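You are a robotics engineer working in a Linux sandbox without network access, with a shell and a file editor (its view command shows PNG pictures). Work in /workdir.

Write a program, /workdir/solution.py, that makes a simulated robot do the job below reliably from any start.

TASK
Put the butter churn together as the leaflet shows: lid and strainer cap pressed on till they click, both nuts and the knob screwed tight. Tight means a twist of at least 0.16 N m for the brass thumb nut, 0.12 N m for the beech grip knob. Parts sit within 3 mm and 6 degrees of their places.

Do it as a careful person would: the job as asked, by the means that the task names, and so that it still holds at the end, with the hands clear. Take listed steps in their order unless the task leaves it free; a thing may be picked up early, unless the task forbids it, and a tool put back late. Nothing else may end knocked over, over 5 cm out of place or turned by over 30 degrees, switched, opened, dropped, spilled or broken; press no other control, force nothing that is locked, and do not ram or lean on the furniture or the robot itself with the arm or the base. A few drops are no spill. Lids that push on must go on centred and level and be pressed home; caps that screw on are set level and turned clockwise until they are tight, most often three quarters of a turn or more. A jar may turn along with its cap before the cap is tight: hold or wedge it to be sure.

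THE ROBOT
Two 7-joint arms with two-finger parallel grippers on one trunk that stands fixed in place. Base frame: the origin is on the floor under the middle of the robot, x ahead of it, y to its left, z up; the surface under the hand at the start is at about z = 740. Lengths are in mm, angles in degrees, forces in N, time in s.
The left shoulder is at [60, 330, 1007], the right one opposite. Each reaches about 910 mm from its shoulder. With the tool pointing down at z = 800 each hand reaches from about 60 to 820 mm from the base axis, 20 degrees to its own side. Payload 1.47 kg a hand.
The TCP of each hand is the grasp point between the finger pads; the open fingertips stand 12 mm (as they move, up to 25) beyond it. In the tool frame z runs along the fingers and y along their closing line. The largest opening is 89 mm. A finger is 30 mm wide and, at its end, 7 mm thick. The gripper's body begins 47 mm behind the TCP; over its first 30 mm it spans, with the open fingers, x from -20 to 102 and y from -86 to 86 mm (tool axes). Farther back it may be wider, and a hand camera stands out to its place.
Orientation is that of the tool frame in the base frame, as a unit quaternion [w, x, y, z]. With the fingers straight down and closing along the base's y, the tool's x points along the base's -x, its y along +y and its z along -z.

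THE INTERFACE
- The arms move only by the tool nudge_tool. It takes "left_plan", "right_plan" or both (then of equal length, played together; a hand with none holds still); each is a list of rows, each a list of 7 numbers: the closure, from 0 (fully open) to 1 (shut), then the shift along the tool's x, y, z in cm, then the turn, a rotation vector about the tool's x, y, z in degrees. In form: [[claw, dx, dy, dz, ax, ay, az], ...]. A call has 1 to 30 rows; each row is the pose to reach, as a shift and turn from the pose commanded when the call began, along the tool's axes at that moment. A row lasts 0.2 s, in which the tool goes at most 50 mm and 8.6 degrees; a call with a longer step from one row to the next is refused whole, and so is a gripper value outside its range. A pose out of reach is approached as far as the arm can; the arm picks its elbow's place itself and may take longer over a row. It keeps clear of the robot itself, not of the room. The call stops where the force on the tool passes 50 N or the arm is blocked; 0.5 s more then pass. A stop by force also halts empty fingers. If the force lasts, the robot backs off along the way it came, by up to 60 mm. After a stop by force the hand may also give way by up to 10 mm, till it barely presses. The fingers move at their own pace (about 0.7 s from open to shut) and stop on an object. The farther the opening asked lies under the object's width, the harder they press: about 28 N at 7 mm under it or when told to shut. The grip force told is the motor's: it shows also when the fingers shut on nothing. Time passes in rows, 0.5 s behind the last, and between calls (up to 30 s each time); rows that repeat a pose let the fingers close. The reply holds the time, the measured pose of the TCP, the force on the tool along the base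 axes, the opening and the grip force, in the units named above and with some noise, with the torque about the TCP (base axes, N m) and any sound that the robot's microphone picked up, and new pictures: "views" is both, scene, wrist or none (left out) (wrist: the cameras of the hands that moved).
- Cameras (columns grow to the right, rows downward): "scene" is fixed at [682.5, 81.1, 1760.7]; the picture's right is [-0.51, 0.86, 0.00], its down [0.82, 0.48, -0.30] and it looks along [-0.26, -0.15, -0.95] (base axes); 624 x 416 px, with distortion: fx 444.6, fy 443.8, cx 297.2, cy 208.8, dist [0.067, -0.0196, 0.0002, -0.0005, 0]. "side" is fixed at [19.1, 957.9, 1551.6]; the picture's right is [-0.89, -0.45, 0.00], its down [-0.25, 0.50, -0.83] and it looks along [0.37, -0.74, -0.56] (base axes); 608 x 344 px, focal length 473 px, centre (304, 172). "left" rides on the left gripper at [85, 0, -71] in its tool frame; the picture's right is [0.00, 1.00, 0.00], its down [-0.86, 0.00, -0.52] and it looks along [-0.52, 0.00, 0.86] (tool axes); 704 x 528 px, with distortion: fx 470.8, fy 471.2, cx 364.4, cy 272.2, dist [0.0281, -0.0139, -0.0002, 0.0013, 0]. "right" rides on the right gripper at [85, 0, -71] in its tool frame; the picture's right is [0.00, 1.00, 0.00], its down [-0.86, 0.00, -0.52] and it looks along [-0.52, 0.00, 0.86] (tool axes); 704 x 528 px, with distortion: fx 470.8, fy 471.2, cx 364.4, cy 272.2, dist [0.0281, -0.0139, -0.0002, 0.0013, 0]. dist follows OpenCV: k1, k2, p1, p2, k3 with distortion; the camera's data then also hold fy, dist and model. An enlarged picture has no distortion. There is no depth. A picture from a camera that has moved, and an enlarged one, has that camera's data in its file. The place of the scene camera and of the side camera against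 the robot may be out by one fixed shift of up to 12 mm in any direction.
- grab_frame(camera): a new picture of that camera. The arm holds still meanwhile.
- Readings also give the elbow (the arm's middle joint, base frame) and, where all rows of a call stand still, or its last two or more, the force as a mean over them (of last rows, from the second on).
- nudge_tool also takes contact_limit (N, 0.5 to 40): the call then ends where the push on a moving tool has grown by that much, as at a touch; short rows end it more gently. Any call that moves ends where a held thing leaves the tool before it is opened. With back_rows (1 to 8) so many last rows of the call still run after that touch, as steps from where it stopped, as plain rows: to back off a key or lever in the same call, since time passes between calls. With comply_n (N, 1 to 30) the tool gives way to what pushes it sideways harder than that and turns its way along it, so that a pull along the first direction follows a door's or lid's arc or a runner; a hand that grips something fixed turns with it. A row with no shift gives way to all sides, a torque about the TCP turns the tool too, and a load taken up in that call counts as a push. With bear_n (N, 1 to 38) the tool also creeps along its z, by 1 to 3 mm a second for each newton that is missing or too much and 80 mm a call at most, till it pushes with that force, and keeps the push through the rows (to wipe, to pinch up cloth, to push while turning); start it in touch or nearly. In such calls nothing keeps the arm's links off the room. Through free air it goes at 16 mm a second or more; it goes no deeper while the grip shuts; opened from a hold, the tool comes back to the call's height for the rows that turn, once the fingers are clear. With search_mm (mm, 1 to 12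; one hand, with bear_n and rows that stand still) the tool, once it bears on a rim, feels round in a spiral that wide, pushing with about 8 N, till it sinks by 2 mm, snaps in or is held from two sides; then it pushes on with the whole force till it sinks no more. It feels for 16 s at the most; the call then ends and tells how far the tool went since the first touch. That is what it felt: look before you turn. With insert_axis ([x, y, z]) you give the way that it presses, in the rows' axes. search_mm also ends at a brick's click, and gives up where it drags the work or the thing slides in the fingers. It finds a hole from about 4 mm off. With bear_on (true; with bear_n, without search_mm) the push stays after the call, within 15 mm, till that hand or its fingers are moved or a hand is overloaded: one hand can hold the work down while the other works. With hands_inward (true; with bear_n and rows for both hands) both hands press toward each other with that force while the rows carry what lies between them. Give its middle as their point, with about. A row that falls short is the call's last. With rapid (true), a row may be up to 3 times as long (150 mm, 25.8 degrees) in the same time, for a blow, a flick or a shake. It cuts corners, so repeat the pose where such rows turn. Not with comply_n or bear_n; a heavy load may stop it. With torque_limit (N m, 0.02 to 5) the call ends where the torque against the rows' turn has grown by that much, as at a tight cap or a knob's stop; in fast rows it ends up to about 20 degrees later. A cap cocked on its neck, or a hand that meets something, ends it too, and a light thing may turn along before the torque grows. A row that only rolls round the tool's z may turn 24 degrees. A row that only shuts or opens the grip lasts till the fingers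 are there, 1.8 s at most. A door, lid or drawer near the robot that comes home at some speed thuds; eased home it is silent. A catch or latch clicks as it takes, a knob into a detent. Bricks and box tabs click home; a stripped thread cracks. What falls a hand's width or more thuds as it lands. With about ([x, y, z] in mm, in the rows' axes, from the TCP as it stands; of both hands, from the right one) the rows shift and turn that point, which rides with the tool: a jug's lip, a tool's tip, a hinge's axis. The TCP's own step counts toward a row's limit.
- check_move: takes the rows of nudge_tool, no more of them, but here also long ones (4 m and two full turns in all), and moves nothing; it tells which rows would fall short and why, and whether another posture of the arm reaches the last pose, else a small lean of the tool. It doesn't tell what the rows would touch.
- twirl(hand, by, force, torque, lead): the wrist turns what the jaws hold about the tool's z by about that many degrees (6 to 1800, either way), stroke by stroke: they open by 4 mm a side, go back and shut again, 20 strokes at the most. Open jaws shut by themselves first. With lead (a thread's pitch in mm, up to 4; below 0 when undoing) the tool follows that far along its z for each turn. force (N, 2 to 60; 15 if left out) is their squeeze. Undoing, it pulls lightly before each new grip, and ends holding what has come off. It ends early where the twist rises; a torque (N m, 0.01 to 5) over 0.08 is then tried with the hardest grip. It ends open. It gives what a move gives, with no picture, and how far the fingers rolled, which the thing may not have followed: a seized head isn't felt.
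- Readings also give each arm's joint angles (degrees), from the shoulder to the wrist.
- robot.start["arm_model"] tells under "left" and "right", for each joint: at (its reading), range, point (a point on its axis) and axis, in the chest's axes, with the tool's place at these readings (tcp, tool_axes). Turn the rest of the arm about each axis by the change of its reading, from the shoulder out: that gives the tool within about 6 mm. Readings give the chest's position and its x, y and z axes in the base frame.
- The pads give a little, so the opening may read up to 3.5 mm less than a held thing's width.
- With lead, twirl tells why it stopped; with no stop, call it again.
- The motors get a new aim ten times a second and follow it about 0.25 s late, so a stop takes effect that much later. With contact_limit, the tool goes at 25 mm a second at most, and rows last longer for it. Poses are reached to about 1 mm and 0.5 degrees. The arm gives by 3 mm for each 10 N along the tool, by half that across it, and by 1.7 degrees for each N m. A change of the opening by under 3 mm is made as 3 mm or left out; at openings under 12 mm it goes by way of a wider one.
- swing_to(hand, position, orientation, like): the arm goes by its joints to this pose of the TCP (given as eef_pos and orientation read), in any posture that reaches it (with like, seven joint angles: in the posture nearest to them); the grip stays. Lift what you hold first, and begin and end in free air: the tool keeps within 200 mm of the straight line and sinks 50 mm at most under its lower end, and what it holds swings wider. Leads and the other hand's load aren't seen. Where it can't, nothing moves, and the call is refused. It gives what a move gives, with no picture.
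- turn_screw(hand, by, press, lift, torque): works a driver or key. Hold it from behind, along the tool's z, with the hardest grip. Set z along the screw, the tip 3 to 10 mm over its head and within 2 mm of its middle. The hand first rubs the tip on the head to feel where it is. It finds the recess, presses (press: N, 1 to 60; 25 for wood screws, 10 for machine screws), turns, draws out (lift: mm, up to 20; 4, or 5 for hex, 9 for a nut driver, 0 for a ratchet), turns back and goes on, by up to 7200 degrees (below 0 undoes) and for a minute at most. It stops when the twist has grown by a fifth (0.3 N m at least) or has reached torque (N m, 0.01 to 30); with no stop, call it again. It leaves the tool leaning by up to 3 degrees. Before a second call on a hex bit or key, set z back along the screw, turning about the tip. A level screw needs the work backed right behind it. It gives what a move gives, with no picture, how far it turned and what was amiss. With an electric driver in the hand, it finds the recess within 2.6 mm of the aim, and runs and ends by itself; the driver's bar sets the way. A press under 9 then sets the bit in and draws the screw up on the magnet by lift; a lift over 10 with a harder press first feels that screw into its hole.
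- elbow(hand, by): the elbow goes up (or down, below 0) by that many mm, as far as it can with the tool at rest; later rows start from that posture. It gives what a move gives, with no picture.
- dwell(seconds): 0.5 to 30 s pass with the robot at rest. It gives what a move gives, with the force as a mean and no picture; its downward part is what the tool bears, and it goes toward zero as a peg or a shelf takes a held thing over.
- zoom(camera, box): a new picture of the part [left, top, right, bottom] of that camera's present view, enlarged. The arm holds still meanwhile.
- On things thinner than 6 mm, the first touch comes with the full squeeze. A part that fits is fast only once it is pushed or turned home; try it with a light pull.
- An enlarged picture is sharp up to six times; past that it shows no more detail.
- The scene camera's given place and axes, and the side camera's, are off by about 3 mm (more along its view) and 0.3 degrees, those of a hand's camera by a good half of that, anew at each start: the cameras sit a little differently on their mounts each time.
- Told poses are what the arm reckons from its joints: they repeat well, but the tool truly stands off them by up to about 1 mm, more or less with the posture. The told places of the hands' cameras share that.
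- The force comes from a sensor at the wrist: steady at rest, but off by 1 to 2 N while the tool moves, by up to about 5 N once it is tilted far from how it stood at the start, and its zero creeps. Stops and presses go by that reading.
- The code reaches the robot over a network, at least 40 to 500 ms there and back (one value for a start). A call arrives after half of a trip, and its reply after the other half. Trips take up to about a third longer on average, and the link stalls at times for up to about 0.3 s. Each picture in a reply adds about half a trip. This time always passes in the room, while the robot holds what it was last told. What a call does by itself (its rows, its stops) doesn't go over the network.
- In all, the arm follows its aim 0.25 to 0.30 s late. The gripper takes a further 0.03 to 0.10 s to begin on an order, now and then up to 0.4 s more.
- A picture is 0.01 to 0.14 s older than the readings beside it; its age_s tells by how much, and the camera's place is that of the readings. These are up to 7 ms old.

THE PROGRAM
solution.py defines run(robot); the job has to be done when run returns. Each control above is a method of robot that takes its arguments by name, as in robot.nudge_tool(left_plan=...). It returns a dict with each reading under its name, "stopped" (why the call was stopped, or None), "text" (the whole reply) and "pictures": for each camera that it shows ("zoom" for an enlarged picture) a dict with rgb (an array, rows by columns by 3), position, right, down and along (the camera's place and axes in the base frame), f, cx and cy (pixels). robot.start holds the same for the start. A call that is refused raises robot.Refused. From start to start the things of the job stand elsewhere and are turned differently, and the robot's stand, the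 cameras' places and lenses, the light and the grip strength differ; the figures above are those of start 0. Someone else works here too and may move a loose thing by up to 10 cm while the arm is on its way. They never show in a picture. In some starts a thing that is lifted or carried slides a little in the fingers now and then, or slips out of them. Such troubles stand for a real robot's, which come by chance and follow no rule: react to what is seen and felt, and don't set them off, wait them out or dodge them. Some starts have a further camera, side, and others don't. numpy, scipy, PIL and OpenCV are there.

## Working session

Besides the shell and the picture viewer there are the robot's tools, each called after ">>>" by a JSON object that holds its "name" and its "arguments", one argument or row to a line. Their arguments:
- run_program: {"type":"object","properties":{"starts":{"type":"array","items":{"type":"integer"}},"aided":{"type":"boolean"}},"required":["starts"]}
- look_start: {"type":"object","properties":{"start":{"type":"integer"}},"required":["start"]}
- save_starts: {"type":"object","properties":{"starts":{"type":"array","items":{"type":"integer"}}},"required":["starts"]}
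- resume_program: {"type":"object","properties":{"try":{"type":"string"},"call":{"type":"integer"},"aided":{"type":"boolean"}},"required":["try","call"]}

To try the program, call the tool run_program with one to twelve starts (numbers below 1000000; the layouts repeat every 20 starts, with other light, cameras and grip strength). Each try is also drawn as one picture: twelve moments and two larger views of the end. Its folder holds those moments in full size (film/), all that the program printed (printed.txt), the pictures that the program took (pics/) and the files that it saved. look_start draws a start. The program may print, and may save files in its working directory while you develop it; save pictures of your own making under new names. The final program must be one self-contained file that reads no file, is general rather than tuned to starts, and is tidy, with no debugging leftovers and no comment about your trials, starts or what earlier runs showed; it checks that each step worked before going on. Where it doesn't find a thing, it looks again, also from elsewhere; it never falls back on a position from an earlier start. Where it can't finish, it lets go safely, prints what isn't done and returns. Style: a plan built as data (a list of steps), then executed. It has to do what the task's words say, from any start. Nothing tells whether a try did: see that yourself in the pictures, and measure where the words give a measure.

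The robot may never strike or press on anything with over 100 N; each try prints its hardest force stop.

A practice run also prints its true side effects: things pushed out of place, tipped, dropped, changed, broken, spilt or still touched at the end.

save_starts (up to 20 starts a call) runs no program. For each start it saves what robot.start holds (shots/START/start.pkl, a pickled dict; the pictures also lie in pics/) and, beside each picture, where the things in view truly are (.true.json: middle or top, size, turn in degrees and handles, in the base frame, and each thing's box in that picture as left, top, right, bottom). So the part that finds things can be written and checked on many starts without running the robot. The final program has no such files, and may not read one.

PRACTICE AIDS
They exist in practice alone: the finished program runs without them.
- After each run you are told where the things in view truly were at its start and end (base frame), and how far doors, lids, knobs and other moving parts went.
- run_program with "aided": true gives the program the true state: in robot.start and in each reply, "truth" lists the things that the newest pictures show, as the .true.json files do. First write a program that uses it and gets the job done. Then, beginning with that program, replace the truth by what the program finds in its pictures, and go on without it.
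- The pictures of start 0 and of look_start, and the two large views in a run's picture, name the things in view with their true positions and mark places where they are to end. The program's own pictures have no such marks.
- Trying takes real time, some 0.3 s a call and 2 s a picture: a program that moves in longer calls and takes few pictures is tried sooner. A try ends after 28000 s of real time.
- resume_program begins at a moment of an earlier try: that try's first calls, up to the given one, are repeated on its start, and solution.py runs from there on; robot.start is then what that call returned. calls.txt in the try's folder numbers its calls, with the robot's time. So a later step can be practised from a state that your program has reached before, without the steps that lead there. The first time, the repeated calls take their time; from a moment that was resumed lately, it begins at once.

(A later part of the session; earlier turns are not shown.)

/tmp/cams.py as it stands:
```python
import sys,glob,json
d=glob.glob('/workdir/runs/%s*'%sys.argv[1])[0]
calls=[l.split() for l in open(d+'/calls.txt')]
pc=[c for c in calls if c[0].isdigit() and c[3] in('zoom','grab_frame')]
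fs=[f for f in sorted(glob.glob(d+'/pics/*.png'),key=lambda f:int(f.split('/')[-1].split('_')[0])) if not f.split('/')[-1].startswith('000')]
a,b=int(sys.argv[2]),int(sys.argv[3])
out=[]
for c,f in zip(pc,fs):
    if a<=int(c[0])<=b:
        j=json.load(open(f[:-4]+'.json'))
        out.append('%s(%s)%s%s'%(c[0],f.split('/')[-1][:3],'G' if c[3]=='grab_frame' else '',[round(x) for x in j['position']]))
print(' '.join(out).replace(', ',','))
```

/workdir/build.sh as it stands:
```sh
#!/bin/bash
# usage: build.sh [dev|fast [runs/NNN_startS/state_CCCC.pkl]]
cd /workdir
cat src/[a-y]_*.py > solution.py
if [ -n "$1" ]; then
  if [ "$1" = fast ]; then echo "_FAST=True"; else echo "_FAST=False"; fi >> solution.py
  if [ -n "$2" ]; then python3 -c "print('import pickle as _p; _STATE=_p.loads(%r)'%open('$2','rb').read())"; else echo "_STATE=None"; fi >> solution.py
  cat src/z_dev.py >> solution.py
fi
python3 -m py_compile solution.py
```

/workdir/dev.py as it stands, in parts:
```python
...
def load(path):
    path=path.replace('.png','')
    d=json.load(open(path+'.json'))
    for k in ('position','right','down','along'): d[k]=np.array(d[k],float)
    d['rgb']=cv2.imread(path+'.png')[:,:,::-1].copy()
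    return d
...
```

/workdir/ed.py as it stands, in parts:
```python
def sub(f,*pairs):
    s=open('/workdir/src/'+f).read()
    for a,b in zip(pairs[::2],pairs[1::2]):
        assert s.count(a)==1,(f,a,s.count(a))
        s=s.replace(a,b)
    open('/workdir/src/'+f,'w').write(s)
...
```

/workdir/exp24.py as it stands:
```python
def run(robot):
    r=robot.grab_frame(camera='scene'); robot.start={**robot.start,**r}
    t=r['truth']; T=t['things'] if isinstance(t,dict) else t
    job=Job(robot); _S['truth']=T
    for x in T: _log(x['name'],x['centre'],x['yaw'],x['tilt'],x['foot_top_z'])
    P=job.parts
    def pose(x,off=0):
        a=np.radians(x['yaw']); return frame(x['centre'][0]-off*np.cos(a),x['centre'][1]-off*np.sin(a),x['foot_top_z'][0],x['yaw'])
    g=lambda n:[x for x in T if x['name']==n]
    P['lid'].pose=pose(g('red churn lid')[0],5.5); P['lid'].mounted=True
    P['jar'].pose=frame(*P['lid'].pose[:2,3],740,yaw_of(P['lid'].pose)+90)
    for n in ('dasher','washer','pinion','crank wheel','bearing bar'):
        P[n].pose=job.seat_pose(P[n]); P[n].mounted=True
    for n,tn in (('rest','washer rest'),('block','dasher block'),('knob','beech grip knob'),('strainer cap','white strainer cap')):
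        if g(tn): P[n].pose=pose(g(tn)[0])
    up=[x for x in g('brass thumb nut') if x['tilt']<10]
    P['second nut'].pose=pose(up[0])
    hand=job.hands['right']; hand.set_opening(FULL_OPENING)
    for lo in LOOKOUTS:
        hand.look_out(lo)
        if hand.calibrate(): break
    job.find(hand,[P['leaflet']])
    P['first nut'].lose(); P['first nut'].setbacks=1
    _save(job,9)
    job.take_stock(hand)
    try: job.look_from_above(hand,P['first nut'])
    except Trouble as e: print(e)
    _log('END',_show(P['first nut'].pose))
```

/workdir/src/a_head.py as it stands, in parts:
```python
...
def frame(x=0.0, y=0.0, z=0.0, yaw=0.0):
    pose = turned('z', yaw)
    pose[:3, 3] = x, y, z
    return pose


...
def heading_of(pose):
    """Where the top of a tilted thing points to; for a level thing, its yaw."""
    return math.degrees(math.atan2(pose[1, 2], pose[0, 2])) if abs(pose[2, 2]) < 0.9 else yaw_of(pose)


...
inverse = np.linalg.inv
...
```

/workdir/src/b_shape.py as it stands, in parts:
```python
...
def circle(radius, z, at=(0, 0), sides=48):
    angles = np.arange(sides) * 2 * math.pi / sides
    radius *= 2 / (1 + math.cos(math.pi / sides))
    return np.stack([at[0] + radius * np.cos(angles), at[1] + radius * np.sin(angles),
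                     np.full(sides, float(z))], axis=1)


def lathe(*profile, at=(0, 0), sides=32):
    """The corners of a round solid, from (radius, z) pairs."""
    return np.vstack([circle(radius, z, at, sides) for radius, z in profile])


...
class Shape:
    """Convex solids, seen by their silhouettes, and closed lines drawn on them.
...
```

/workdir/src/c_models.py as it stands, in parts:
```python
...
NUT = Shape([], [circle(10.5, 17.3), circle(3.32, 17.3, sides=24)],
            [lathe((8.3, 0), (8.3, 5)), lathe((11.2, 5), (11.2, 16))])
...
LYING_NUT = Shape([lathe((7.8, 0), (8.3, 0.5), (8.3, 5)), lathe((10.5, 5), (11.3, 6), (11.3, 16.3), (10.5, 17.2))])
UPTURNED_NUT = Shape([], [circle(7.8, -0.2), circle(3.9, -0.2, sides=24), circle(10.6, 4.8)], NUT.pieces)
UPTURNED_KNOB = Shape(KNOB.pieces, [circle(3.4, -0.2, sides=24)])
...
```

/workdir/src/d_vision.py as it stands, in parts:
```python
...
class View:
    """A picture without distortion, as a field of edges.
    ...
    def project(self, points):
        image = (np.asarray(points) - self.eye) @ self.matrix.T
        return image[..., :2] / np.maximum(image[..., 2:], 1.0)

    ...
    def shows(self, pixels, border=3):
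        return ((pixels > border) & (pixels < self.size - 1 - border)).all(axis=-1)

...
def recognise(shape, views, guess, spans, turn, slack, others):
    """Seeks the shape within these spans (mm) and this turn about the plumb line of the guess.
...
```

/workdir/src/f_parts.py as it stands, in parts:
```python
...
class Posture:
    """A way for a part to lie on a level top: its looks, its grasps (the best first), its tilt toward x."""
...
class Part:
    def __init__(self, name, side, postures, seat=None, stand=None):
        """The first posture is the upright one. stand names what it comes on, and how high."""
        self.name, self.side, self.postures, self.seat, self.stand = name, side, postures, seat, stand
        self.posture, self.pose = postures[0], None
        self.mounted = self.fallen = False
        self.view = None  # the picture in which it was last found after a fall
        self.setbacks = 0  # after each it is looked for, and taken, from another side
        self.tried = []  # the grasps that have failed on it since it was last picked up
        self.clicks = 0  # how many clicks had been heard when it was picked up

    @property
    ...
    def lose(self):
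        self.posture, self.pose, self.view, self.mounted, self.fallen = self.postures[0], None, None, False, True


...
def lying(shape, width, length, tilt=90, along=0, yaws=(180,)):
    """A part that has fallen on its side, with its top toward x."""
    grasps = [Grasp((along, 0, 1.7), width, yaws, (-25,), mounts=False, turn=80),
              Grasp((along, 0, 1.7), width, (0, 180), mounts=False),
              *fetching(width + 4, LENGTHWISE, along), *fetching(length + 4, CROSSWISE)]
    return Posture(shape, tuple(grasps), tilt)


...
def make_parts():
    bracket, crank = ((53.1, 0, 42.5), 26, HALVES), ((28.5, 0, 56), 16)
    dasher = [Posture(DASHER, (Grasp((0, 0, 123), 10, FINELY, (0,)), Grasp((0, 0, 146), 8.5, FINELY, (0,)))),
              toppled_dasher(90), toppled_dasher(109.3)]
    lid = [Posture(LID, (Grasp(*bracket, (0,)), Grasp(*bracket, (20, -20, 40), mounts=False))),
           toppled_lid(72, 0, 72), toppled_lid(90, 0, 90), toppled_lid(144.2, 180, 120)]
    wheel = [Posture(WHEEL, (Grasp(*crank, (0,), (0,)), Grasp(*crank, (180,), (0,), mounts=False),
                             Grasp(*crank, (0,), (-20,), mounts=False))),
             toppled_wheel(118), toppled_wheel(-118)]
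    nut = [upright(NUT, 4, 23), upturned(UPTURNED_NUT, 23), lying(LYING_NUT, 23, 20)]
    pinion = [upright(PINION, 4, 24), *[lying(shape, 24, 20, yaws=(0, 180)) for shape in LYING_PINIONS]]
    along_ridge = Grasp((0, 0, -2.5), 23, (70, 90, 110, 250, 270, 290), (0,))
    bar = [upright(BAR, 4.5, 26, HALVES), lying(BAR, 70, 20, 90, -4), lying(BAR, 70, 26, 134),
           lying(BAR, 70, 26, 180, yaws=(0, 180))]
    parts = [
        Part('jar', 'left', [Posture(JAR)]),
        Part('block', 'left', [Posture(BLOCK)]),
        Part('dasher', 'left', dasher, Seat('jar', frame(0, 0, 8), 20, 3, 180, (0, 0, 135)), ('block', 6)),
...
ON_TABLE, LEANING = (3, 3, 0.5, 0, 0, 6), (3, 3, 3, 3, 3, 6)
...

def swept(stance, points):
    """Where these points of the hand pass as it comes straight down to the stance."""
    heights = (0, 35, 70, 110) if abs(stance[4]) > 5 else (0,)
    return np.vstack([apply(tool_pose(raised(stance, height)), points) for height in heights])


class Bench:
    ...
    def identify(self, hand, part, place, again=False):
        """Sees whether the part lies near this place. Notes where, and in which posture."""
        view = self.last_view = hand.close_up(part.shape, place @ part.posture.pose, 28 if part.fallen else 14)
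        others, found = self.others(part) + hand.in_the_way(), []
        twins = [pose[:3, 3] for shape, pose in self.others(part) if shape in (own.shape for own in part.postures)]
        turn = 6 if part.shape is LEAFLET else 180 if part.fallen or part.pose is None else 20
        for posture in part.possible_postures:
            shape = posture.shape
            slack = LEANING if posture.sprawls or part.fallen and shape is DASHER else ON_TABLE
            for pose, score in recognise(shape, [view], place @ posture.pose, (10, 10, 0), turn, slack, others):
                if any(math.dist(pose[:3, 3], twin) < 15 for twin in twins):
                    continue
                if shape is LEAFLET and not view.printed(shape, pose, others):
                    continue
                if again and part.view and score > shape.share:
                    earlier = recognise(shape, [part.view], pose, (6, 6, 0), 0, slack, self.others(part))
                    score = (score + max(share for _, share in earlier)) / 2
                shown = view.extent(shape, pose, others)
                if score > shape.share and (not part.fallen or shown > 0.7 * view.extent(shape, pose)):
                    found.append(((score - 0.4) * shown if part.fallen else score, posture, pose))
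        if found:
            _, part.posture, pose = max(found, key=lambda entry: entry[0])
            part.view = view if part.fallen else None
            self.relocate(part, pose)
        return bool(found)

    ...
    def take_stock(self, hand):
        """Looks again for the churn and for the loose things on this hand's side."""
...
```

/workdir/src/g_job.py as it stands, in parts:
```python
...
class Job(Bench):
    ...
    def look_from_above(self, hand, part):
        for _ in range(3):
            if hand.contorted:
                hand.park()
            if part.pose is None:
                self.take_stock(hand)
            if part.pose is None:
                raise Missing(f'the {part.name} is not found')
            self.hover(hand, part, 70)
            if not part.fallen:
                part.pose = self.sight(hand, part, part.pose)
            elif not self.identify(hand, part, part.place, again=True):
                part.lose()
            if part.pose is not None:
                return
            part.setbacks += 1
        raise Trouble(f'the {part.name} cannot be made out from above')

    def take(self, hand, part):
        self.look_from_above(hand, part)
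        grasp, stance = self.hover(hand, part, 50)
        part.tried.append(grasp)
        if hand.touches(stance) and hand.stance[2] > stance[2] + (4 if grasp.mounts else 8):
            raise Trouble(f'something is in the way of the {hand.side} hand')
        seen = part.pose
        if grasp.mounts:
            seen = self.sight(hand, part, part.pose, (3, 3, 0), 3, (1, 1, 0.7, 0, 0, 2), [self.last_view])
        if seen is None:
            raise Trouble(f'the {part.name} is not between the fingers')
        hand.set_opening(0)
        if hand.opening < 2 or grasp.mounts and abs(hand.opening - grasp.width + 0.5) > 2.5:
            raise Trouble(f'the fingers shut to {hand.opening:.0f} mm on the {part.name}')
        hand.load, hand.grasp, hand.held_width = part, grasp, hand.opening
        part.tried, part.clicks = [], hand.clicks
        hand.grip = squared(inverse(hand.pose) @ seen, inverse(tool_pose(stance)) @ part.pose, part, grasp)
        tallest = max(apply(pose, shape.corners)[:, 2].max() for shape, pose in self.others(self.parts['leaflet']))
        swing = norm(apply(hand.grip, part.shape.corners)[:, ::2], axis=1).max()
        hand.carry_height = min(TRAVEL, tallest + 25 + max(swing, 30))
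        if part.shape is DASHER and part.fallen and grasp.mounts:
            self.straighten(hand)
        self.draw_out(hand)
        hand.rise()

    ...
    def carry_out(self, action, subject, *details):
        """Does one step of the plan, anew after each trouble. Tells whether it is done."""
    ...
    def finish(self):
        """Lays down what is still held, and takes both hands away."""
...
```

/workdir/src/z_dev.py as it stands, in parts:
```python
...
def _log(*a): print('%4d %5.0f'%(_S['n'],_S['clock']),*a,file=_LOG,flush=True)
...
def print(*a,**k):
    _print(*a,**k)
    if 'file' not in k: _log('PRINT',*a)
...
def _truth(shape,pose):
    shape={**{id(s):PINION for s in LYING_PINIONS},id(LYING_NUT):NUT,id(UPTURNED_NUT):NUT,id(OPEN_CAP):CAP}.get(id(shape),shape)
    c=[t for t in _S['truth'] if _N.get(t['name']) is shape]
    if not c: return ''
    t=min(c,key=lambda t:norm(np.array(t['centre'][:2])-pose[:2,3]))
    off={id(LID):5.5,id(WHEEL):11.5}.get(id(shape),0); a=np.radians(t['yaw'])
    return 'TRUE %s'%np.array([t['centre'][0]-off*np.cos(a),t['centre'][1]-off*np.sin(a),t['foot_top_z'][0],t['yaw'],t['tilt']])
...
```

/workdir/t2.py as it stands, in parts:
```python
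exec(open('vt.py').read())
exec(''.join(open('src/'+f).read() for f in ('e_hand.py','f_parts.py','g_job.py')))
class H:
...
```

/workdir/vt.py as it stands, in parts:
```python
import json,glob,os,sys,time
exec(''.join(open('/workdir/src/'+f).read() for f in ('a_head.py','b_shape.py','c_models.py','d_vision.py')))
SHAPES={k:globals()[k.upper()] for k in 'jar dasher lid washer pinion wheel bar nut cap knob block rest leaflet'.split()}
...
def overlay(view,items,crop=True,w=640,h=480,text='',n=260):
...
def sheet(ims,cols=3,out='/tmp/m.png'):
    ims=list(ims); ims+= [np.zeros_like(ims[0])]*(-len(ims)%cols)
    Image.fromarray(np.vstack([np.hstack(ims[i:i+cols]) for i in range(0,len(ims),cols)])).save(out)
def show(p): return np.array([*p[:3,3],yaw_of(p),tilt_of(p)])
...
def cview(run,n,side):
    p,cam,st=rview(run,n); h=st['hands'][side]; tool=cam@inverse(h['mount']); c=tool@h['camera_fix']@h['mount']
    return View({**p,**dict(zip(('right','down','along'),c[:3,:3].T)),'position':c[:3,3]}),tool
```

```bash
cd /workdir; cat > t24.py <<'EOF'
exec(open('t2.py').read().split("if __name__")[0])
run='080_start240'
ims=[]
for n in (17,22,94,106,118,127,138,28,34):
    v,tool=cview(run,n+146+1-0 if 0 else n,'right') if 0 else (None,None)
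EOF
cat pk.py; head -20 runs/080_start240/calls.txt; sed -n 250,275p runs/080_start240/calls.txt; python3 /tmp/cams.py 080_start240 0 470 | cut -c1-3000
```

```text
import sys,glob,re
# pk.py RUN call call ... -> picture files of these calls
def pic(run,n):
    d=glob.glob('/workdir/runs/%s*'%run)[0]
    calls=[l.split() for l in open(d+'/calls.txt')]
    k=sum(1 for c in calls if c[0].isdigit() and int(c[0])<=n and c[3] in('zoom','grab_frame'))
    fs=[f for f in sorted(glob.glob(d+'/pics/*.png'),key=lambda f:int(f.split('/')[-1].split('_')[0])) if not f.split('/')[-1].startswith('000')]
    return fs[k-1]
if __name__=='__main__':
    a=sys.argv[1:]; run=None
    for x in a:
        if '_' in x: run=x
        else: print(pic(run,int(x)))
1 1.4 s nudge_tool
2 4.8 s nudge_tool
3 8.1 s nudge_tool
4 9.6 s nudge_tool
5 11.0 s nudge_tool
6 12.7 s nudge_tool
7 14.2 s nudge_tool
8 14.6 s grab_frame
9 16.4 s nudge_tool
10 16.9 s grab_frame
11 18.5 s zoom
12 20.3 s zoom
13 22.6 s zoom
14 24.9 s zoom
15 25.6 s zoom
16 26.9 s zoom
17 27.7 s zoom
18 28.6 s zoom
19 30.1 s zoom
20 31.5 s zoom
250 497.4 s nudge_tool
251 498.9 s nudge_tool
252 499.2 s grab_frame
253 501.4 s nudge_tool
254 505.1 s nudge_tool
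255 508.8 s nudge_tool
256 510.3 s nudge_tool
257 510.6 s grab_frame
258 512.5 s nudge_tool
259 512.9 s grab_frame
260 514.4 s zoom
261 518.5 s nudge_tool
262 522.3 s nudge_tool
263 523.8 s nudge_tool
264 524.1 s grab_frame
265 524.7 s zoom
266 525.5 s zoom
267 526.3 s zoom
268 527.0 s zoom
269 533.6 s zoom
270 534.9 s zoom
271 536.1 s zoom
272 537.4 s zoom
273 538.7 s zoom
274 539.9 s zoom
275 544.7 s nudge_tool
8(296)G[553,-185,1762] 10(301)G[305,-191,1201] 11(303)[306,-190,1201] 12(304)[306,-190,1202] 13(308)[686,-201,1201] 14(309)[685,-201,1201] 15(310)[686,-201,1200] 16(311)[686,-201,1200] 17(313)[686,-201,1200] 18(314)[686,-201,1200] 19(315)[686,-201,1200] 20(316)[686,-201,1200] 26(317)G[686,-201,1200] 28(318)G[686,-201,1200] 29(319)[686,-201,1200] 30(322)[520,-215,1202] 31(323)[520,-215,1202] 32(324)[520,-215,1202] 33(325)[520,-215,1202] 34(332)[591,-265,950] 38(341)[520,-214,1201] 41(342)[520,-214,1201] 47(343)[520,-214,1201] 48(344)[520,-214,1201] 52(345)[520,-214,1201] 56(346)[520,-214,1201] 57(347)[520,-214,1201] 62(348)[520,-214,1201] 65(349)[520,-214,1201] 71(350)[520,-214,1201] 72(351)[520,-214,1201] 77(352)[520,-214,1201] 81(353)[520,-214,1201] 103(354)[520,-214,1201] 110(355)[520,-214,1201] 113(358)[257,-298,1202] 120(359)[257,-298,1202] 121(360)[257,-298,1202] 125(361)[257,-298,1202] 129(362)[257,-298,1202] 130(364)[257,-298,1202] 135(365)[257,-298,1202] 138(366)[257,-298,1202] 144(369)[334,-20,1200] 145(370)[334,-20,1200] 149(375)[590,-264,950] 153(384)[257,-297,1201] 154(385)[257,-297,1201] 159(386)[257,-297,1201] 162(387)[257,-297,1201] 168(388)[257,-297,1201] 169(389)[257,-297,1201] 173(390)[257,-297,1201] 177(391)[257,-297,1201] 178(392)[257,-297,1201] 184(393)[257,-297,1201] 187(394)[257,-297,1201] 199(395)G[257,-297,1201] 200(396)[257,-297,1201] 201(397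)[257,-297,1201] 202(398)[257,-297,1201] 203(399)[257,-297,1201] 204(401)[257,-297,1201] 205(404)[335,-20,1200] 210(405)[335,-20,1200] 213(406)[335,-20,1200] 219(407)[335,-20,1200] 220(408)[335,-20,1200] 224(409)[335,-20,1200] 228(410)[335,-20,1200] 229(411)[335,-20,1200] 236(412)[335,-20,1200] 239(417)[480,-146,1201] 252(418)G[480,-146,1201] 257(419)G[480,-146,1201] 259(420)G[480,-146,1201] 260(421)[480,-146,1201] 264(422)G[480,-146,1201] 265(423)[480,-146,1201] 266(424)[480,-146,1201] 267(428)[305,-190,1201] 268(429)[305,-190,1201] 269(430)[305,-190,1201] 270(432)[305,-190,1201] 271(433)[305,-190,1201] 272(434)[305,-190,1201] 273(435)[305,-190,1201] 274(436)[305,-190,1201] 277(440)G[684,-201,1202] 278(441)[684,-201,1202] 279(442)[684,-201,1202] 280(443)[684,-201,1202] 286(444)[684,-201,1202] 294(445)G[684,-201,1202] 295(446)[684,-201,1202] 296(447)[684,-201,1202] 297(451)[519,-214,1201] 298(452)[519,-214,1201] 299(453)[519,-214,1201] 300(454)[519,-214,1201] 301(459)[590,-265,950]
```

```bash
cd /workdir; cat > t24.py <<'EOF'
exec(open('t2.py').read().split("if __name__")[0])
D='runs/080_start240'
st=pickle.load(open(D+'/state_0008.pkl','rb')); h=st['hands']['right']; AX=('right','down','along')
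def fview(k):
    p=load(glob.glob(f'{D}/pics/{k}_*.png')[0]); cam=frame(*p['position']); cam[:3,:3]=Rotation.from_matrix(np.transpose([p[a] for a in AX])).as_matrix()
    tool=cam@inverse(h['mount']); c=tool@h['camera_fix']@h['mount']
    return View({**p,**dict(zip(AX,c[:3,:3].T)),'position':c[:3,3]}),tool
TOP=Shape(LYING_NUT.pieces,[circle(10.5,17.3),circle(3.32,17.3,sides=24)])
if __name__=='__main__':
  ims=[]
  for k in (313,394,407,420,430,442,325,332):
    v,tool=fview(k); best=[]
    at=(599,-131,740) if k not in(325,332) else (582,-279,746.5)
    for sh in (LYING_NUT,TOP):
        post=Posture(sh,(),53)
        f=recognise(sh,[v],frame(*at)@post.pose,(10,10,0),180,ON_TABLE,[])
        p,s=max(f,key=lambda x:x[1]); best.append((sh,p,s))
    print(k,[(round(s,2),show(p),round(heading_of(p))) for _,p,s in best])
    ims.append(overlay(v,[best[1][:2]],w=330,h=300,text=str(k),n=90))
  sheet(ims,4)
EOF
python3 t24.py
```

```text
313 [(0.0, array([ 596.27, -140.6 ,  746.34, -180.  ,   53.  ]), -180), (0.0, array([ 596.31, -140.6 ,  746.34, -180.  ,   53.  ]), -180)]
394 [(0.55, array([ 590.8 , -129.6 ,  746.35,   -6.24,   53.  ]), -6), (0.62, array([ 590.68, -129.59,  746.35,   -6.56,   53.  ]), -7)]
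407 [(0.0, array([ 596.27, -140.6 ,  746.34, -180.  ,   53.  ]), -180), (0.0, array([ 596.31, -140.6 ,  746.34, -180.  ,   53.  ]), -180)]
420 [(0.0, array([ 596.27, -140.6 ,  746.34, -180.  ,   53.  ]), -180), (0.0, array([ 596.31, -140.6 ,  746.34, -180.  ,   53.  ]), -180)]
430 [(0.66, array([ 589.59, -130.85,  746.26,   -8.59,   53.  ]), -9), (0.64, array([ 589.53, -130.89,  746.26,   -8.35,   53.  ]), -8)]
442 [(0.65, array([ 594.07, -131.29,  746.29,  -11.98,   53.  ]), -12), (0.72, array([ 593.87, -131.6 ,  746.37,   -8.73,   53.  ]), -9)]
325 [(0.32, array([ 576.17, -270.31,  752.85,  -62.67,   53.  ]), -63), (0.25, array([ 577.48, -272.81,  752.83,  -61.61,   53.  ]), -62)]
332 [(0.33, array([ 577.17, -274.74,  752.83,  -58.59,   53.  ]), -59), (0.27, array([ 576.88, -274.7 ,  752.83,  -57.16,   53.  ]), -57)]
```

View /tmp/m.png

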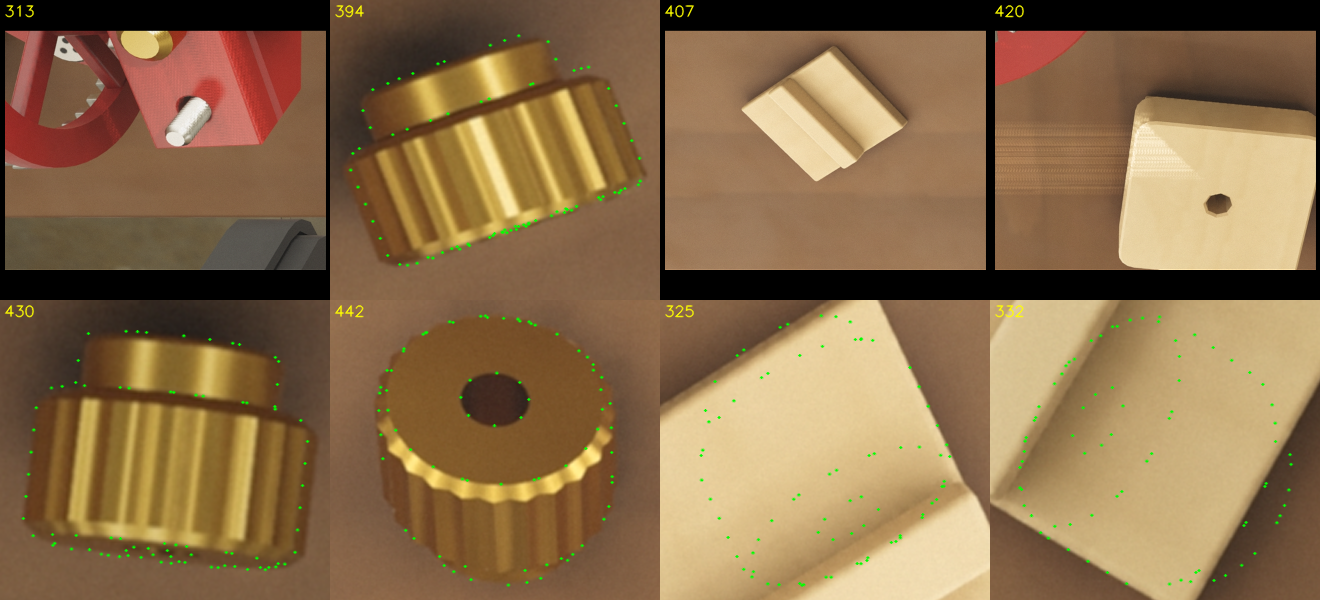

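```bash
cd /workdir; cat > t25.py <<'EOF'
exec(open('t24.py').read().split("if __name__=='__main__':\n  ims")[0])
ks=[314,319,395,396,397,399,408,409,411,421,423,430,432,433,434,442,445]
V={k:fview(k)[0] for k in ks}
V={k:v for k,v in V.items() if v.shows(v.project(np.array([599,-131,751.])),60)}
print(list(V))
def shp(rc=8.3,rk=11.3,top=10.5):
    return Shape([lathe((rc-.5, 0), (rc, 0.5), (rc, 5)), lathe((rk-.8, 5), (rk, 6), (rk, 16.3), (top, 17.2))],[circle(top,17.3),circle(3.32,17.3,sides=24)])
for name,sh,tilt in [('L',LYING_NUT,53),('T',TOP,53),('T',TOP,56),('T',TOP,50),('rc8',shp(8.0),53),('rc7.7',shp(7.7),53)]:
    post=Posture(sh,(),tilt); out=[]
    for k,v in V.items():
        f=recognise(sh,[v],frame(599,-131,740)@post.pose,(10,10,0),180,ON_TABLE,[])
        p,s=max(f,key=lambda x:x[1]); out.append('%.2f/%d'%(s,heading_of(p)))
    print(name,tilt,' '.join(out))
EOF
python3 t25.py
```

```text
[314, 319, 395, 396, 397, 408, 409, 430, 432, 433, 434, 442, 445]
L 53 0.64/-12 0.64/-12 0.55/-6 0.54/-6 0.55/-6 0.50/-10 0.49/-11 0.66/-8 0.67/-8 0.66/-8 0.66/-8 0.65/-11 0.64/-12
T 53 0.71/-8 0.71/-8 0.62/-6 0.61/-6 0.62/-6 0.38/-10 0.37/-11 0.64/-8 0.65/-8 0.64/-8 0.65/-8 0.72/-8 0.71/-8
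T 56 0.54/-10 0.54/-10 0.59/-7 0.58/-7 0.58/-7 0.37/-13 0.36/-13 0.71/-7 0.71/-8 0.71/-8 0.71/-7 0.54/-10 0.54/-12
T 50 0.65/-7 0.64/-7 0.40/-3 0.40/-3 0.40/-4 0.35/-9 0.36/-8 0.49/-7 0.49/-9 0.49/-9 0.50/-9 0.65/-7 0.64/-7
rc8 53 0.73/-8 0.73/-8 0.63/-7 0.62/-7 0.62/-7 0.39/-10 0.37/-10 0.66/-8 0.66/-8 0.66/-8 0.67/-8 0.74/-9 0.73/-9
rc7.7 53 0.71/-8 0.70/-8 0.65/-7 0.65/-7 0.64/-7 0.39/-8 0.37/-10 0.68/-8 0.68/-8 0.68/-8 0.68/-8 0.71/-8 0.71/-8
```

```bash
cd /workdir; cp -r src src_v9; cat > /tmp/e.py <<'EOF'
from ed import *
sub('c_models.py', "UPTURNED_NUT = Shape(", "LEANING_NUT = Shape(LYING_NUT.pieces, [circle(10.5, 17.3), circle(3.32, 17.3, sides=24)])\nUPTURNED_NUT = Shape(")
sub('f_parts.py', "mounts=False, turn=80),", "mounts=False, turn=min(tilt, 80)),",
 "lying(LYING_NUT, 23, 20)]", "lying(LYING_NUT, 23, 20), lying(LEANING_NUT, 23, 24, 54)]",
 "        self.tried = []  # the grasps that have failed on it since it was last picked up\n",
 "        self.tried = []  # the grasps that have failed on it since it was last picked up\n        self.mirages = []  # where it has seemed to lie since then, but did not show from above\n",
 "                if any(math.dist(pose[:3, 3], twin) < 15 for twin in twins):\n",
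 "                if count_near(pose, twins) or count_near(pose, part.mirages) > 1:\n",
 "def swept(stance, points):", "def count_near(pose, points):\n    return sum(math.dist(pose[:3, 3], point) < 15 for point in points)\n\n\ndef swept(stance, points):")
sub('g_job.py', "again=True):\n                part.lose()\n", "again=True):\n                part.mirages.append(part.pose[:3, 3])\n                part.lose()\n",
 "part.tried, part.clicks = [], hand.clicks", "part.tried, part.mirages, part.clicks = [], [], hand.clicks")
sub('z_dev.py', "id(LYING_NUT):NUT,", "id(LYING_NUT):NUT,id(LEANING_NUT):NUT,")
EOF
PYTHONPATH=. python3 /tmp/e.py; diff -r src src_v9
python3 - <<'EOF'
s=open('/workdir/exp24.py').read()
s=s[:s.index("    job.take_stock(hand)")]+"    job.take_stock(hand)\n    _log('DONE',job.carry_out(Job.put_on,'first nut'))\n    job.finish()\n"
open('/workdir/exp24.py','w').write(s)
EOF
./build.sh dev; cat exp24.py >> solution.py; python3 -m py_compile solution.py
```

```text
diff -r src/c_models.py src_v9/c_models.py
46d45
< LEANING_NUT = Shape(LYING_NUT.pieces, [circle(10.5, 17.3), circle(3.32, 17.3, sides=24)])
diff -r src/f_parts.py src_v9/f_parts.py
67d66
<         self.mirages = []  # where it has seemed to lie since then, but did not show from above
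109c108
<     grasps = [Grasp((along, 0, 1.7), width, yaws, (-25,), mounts=False, turn=min(tilt, 80)),
---
>     grasps = [Grasp((along, 0, 1.7), width, yaws, (-25,), mounts=False, turn=80),
159c158
<     nut = [upright(NUT, 4, 23), upturned(UPTURNED_NUT, 23), lying(LYING_NUT, 23, 20), lying(LEANING_NUT, 23, 24, 54)]
---
>     nut = [upright(NUT, 4, 23), upturned(UPTURNED_NUT, 23), lying(LYING_NUT, 23, 20)]
197,200d195
< def count_near(pose, points):
<     return sum(math.dist(pose[:3, 3], point) < 15 for point in points)
< 
< 
292c287
<                 if count_near(pose, twins) or count_near(pose, part.mirages) > 1:
---
>                 if any(math.dist(pose[:3, 3], twin) < 15 for twin in twins):
diff -r src/g_job.py src_v9/g_job.py
98d97
<                 part.mirages.append(part.pose[:3, 3])
120c119
<         part.tried, part.mirages, part.clicks = [], [], hand.clicks
---
>         part.tried, part.clicks = [], hand.clicks
diff -r src/z_dev.py src_v9/z_dev.py
15c15
<     shape={**{id(s):PINION for s in LYING_PINIONS},id(LYING_NUT):NUT,id(LEANING_NUT):NUT,id(UPTURNED_NUT):NUT,id(OPEN_CAP):CAP}.get(id(shape),shape)
---
>     shape={**{id(s):PINION for s in LYING_PINIONS},id(LYING_NUT):NUT,id(UPTURNED_NUT):NUT,id(OPEN_CAP):CAP}.get(id(shape),shape)
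```

>>> {"name": "resume_program", "arguments": {
  "try": "079_start240",
  "call": 251,
  "aided": true
}}

```text
start 240: the program ran to its end; ended at 708 s after 87 calls; force stops 0; side effects: none; picture: runs/081_start240/film.png
truly, at the start (base frame, mm): glass churn jar middle [532.0, 14.0, 811.0], turned -103.0 degrees; beech dasher middle [439.0, 204.0, 828.0], turned -76.0 degrees; brass washer middle [582.0, -298.0, 755.0], turned -59.0 degrees; brass pinion middle [453.0, -189.0, 748.0], turned -87.0 degrees; crank wheel middle [615.0, -184.0, 795.0], turned -106.0 degrees; red bearing bar middle [382.0, -248.0, 749.0], turned 28.0 degrees; red churn lid middle [594.0, 211.0, 786.0], turned -90.0 degrees; brass thumb nut middle [522.0, -236.0, 748.0], turned -106.0 degrees; brass thumb nut middle [462.0, -284.0, 748.0], turned -97.0 degrees; white strainer cap middle [469.0, 339.0, 748.0], turned -98.0 degrees; beech grip knob middle [574.0, 337.0, 768.0], turned -126.0 degrees; dasher block middle [439.0, 204.0, 753.0], turned -96.0 degrees; washer rest middle [582.0, -298.0, 747.0], turned -59.0 degrees; leaflet middle [798.0, -20.0, 873.0], turned -91.0 degrees
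truly, at the end (base frame, mm): glass churn jar middle [533.0, 14.0, 811.0], turned -102.0 degrees; beech dasher middle [533.0, 14.0, 830.0], turned -87.0 degrees; brass pinion middle [533.0, 14.0, 901.0], turned 3.0 degrees; crank wheel middle [536.0, -54.0, 925.0], turned 130.0 degrees; red bearing bar middle [536.0, -39.0, 951.0], turned -87.0 degrees; red churn lid middle [533.0, 9.0, 917.0], turned -87.0 degrees; brass thumb nut middle [512.0, -40.0, 966.0], turned -164.0 degrees; brass thumb nut middle [462.0, -284.0, 748.0], turned -97.0 degrees; white strainer cap middle [469.0, 339.0, 748.0], turned -98.0 degrees; beech grip knob middle [574.0, 337.0, 768.0], turned -126.0 degrees; dasher block middle [439.0, 204.0, 753.0], turned -96.0 degrees; washer rest middle [582.0, -298.0, 747.0], turned -59.0 degrees
```

```bash
cd /workdir; sed -n 15,200p runs/081_start240/log.txt | cut -c1-250
```

```text
   8   512   found leaflet 0.84 [799.7 -20.5 740.1 -91.4   0. ] 
  13   524   found lid 0.65 [534.8  13.1 870.1 -87.1   0. ] TRUE [532.7  14.5 870.  -87.    0. ]
  14   524   found rest 0.80 [ 584.6 -300.   740.4  -59.     0. ] TRUE [ 582. -298.  740.  -59.    0.]
  15   524   found second nut 0.89 [ 464.6 -285.7  740.   -97.     0. ] TRUE [ 462. -284.  740.  -97.    0.]
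  16   524   MISS  first nut 0.11 [513.3 -41.4 960.8 -87.1   0.2] guess [513.5 -41.1 957.1 -87.1   0. ] TRUE [ 599. -131.  734. -154.   53.]
  17   524   found first nut 0.36 0.26 0.34 0.67 [ 594.2 -131.   746.4  -10.4   54. ] TRUE [ 599. -131.  734. -154.   53.]
  19   548   choose first nut tilt 54 [-10.4, 5.9] [ 601.1 -132.3  766.7 -190.4   -0. ]
  22   554   found first nut 0.68 0.36 0.36 0.26 0.38 0.69 0.67 0.67 0.67 0.67 [ 592.4 -131.5  746.7   -8.    54. ] TRUE [ 599. -131.  734. -154.   53.]
  22   554   choose first nut tilt 54 [-8.4, 5.0, 8.4] [ 599.3 -132.5  766.8 -208.    -0. ]
  25   565   took first nut w 22.4 drawn [0. 0. 0.]
  27   570   free_spot (array([ 620. , -159.9,  767.1, -270. ,    0. ]), 54, array([ 620., -160.,  740.,  -70.,    0.]))
  30   580     right nudge_tool ['contact_limit'] stopped in row 15 (right hand): the force on the tool change [] [ 619.8 -158.5  767.3 -270.4    0. ] F [-0.4  0.5  1. ] w 22.4 J [ -9.  42.  30.  99. -28.  47. 125.]
  33   585   choose first nut tilt 54 [18.0] [ 623.6 -169.9  770.2 -250.   -25. ]
  38   595   found first nut 0.38 0.34 0.68 0.42 [ 625.  -159.2  751.1  -90.    90. ] TRUE [ 625. -166.  737.  180.   90.]
  38   595   choose first nut tilt 90 [16.4] [ 625.4 -178.3  770.1 -268.8  -25. ]
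  41   603   took first nut w 22.4 drawn [0. 0. 0.]
  43   608   free_spot (array([ 620. , -156.8,  765.4,  -90. ,   55. ]), 0, array([ 620. , -140. ,  740. ,   89.9,    0. ]))
  47   624     right nudge_tool ['contact_limit'] stopped in row 15 (right hand): the force on the tool change [] [ 621.  -157.2  766.5  -89.9   54.9] F [1.4 2.3 2.4] w 22.4 J [-49.  71.  61. 103.  -4.  38. -97.]
  55   643     right swing_to ['hand', 'position', 'orientation', 'like']  [] [ 389.3 -339.6 1084.9 -159.9    0. ] F [-0.3  0.3  1. ] w 31.6 J [ 28. -32. -22. 124. -11.  86. -10.]
  55   643   choose first nut tilt 0 [18.0] [ 623.2 -145.6  771.7 -240.1  -15. ]
  58   650   found first nut 0.88 0.29 0.57 0.45 [ 621.6 -144.   739.9   90.     0. ] TRUE [ 622. -142.  740.  -77.    0.]
  58   650   choose first nut tilt 0 [18.0] [ 621.6 -150.5  771.6  -90.    15. ]
  64   668   sight first nut 0.70 [ 622.2 -142.9  739.7   90.     0. ] guess [ 621.6 -144.   739.9   90.     0. ] TRUE [ 622. -142.  740.  -77.    0.]
  65   670   took first nut w 22.4 drawn [0. 0. 0.]
  70   680   grip first nut 0.92 d [ 0.1  0.1 -0.3] [ 0. -0.  0.] at [-0.9  0.  29.1]  w 22.4 F 28.0 [ 512.8  -42.6 1007.5    2.8    0.3] TRUE [ 512.  -41. 1007. -164.    0.]
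  71   680   sight lid 0.85 [534.4  12.9 871.3 -87.2   0. ] guess [534.8  13.1 870.1 -87.1   0. ] TRUE [532.7  14.5 870.  -87.    0. ]
  74   689     right nudge_tool ['contact_limit'] stopped in row 13 (right hand): the force on the tool change [] [ 505.6  -41.7  989.6 -177.2   15.4] F [-1.2  0.4  1.5] w 22.4 J [ 30.   2.   6. 115. -11.  51.  39.]
  75   689   grip first nut 0.90 d [ 0.1  0.1 -0.3] [ 0. -0.  0.] at [-0.9  0.  29.1]  w 22.4 F 27.6 [512.2 -41.8 957.6   2.8   0.3] TRUE [ 512.  -41.  958. -164.    0.]
  75   689   miss ('first nut', array([-0.8, -0.5,  4. ]))
  75   689   lower_onto ('first nut', True, 'off', array([-0.8, -0.5,  4. ]), array([ 505.4,  -42. ,  989.6, -177.3,   15.3]), array([-1.2,  0.4,  1.5]))
  79   695   sight lid 0.88 [534.5  12.7 871.3 -86.6   0. ] guess [534.4  12.9 871.3 -87.2   0. ] TRUE [532.7  14.5 870.  -87.    0. ]
  80   695   sight first nut 0.87 [513.  -41.8 958.2   3.4   0.5] guess [513.7 -41.8 957.6   3.4   0.3] TRUE [ 512.  -40.  958. -164.    0.]
  80   695 DONE True
```

```bash
cd /workdir; ./build.sh; cp solution.py final_candidate_6.py; grep -n "truth\|pickle\|open(\|_log" solution.py; wc -l solution.py; awk 'length>120' solution.py | head
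```

```text
1682 solution.py
```

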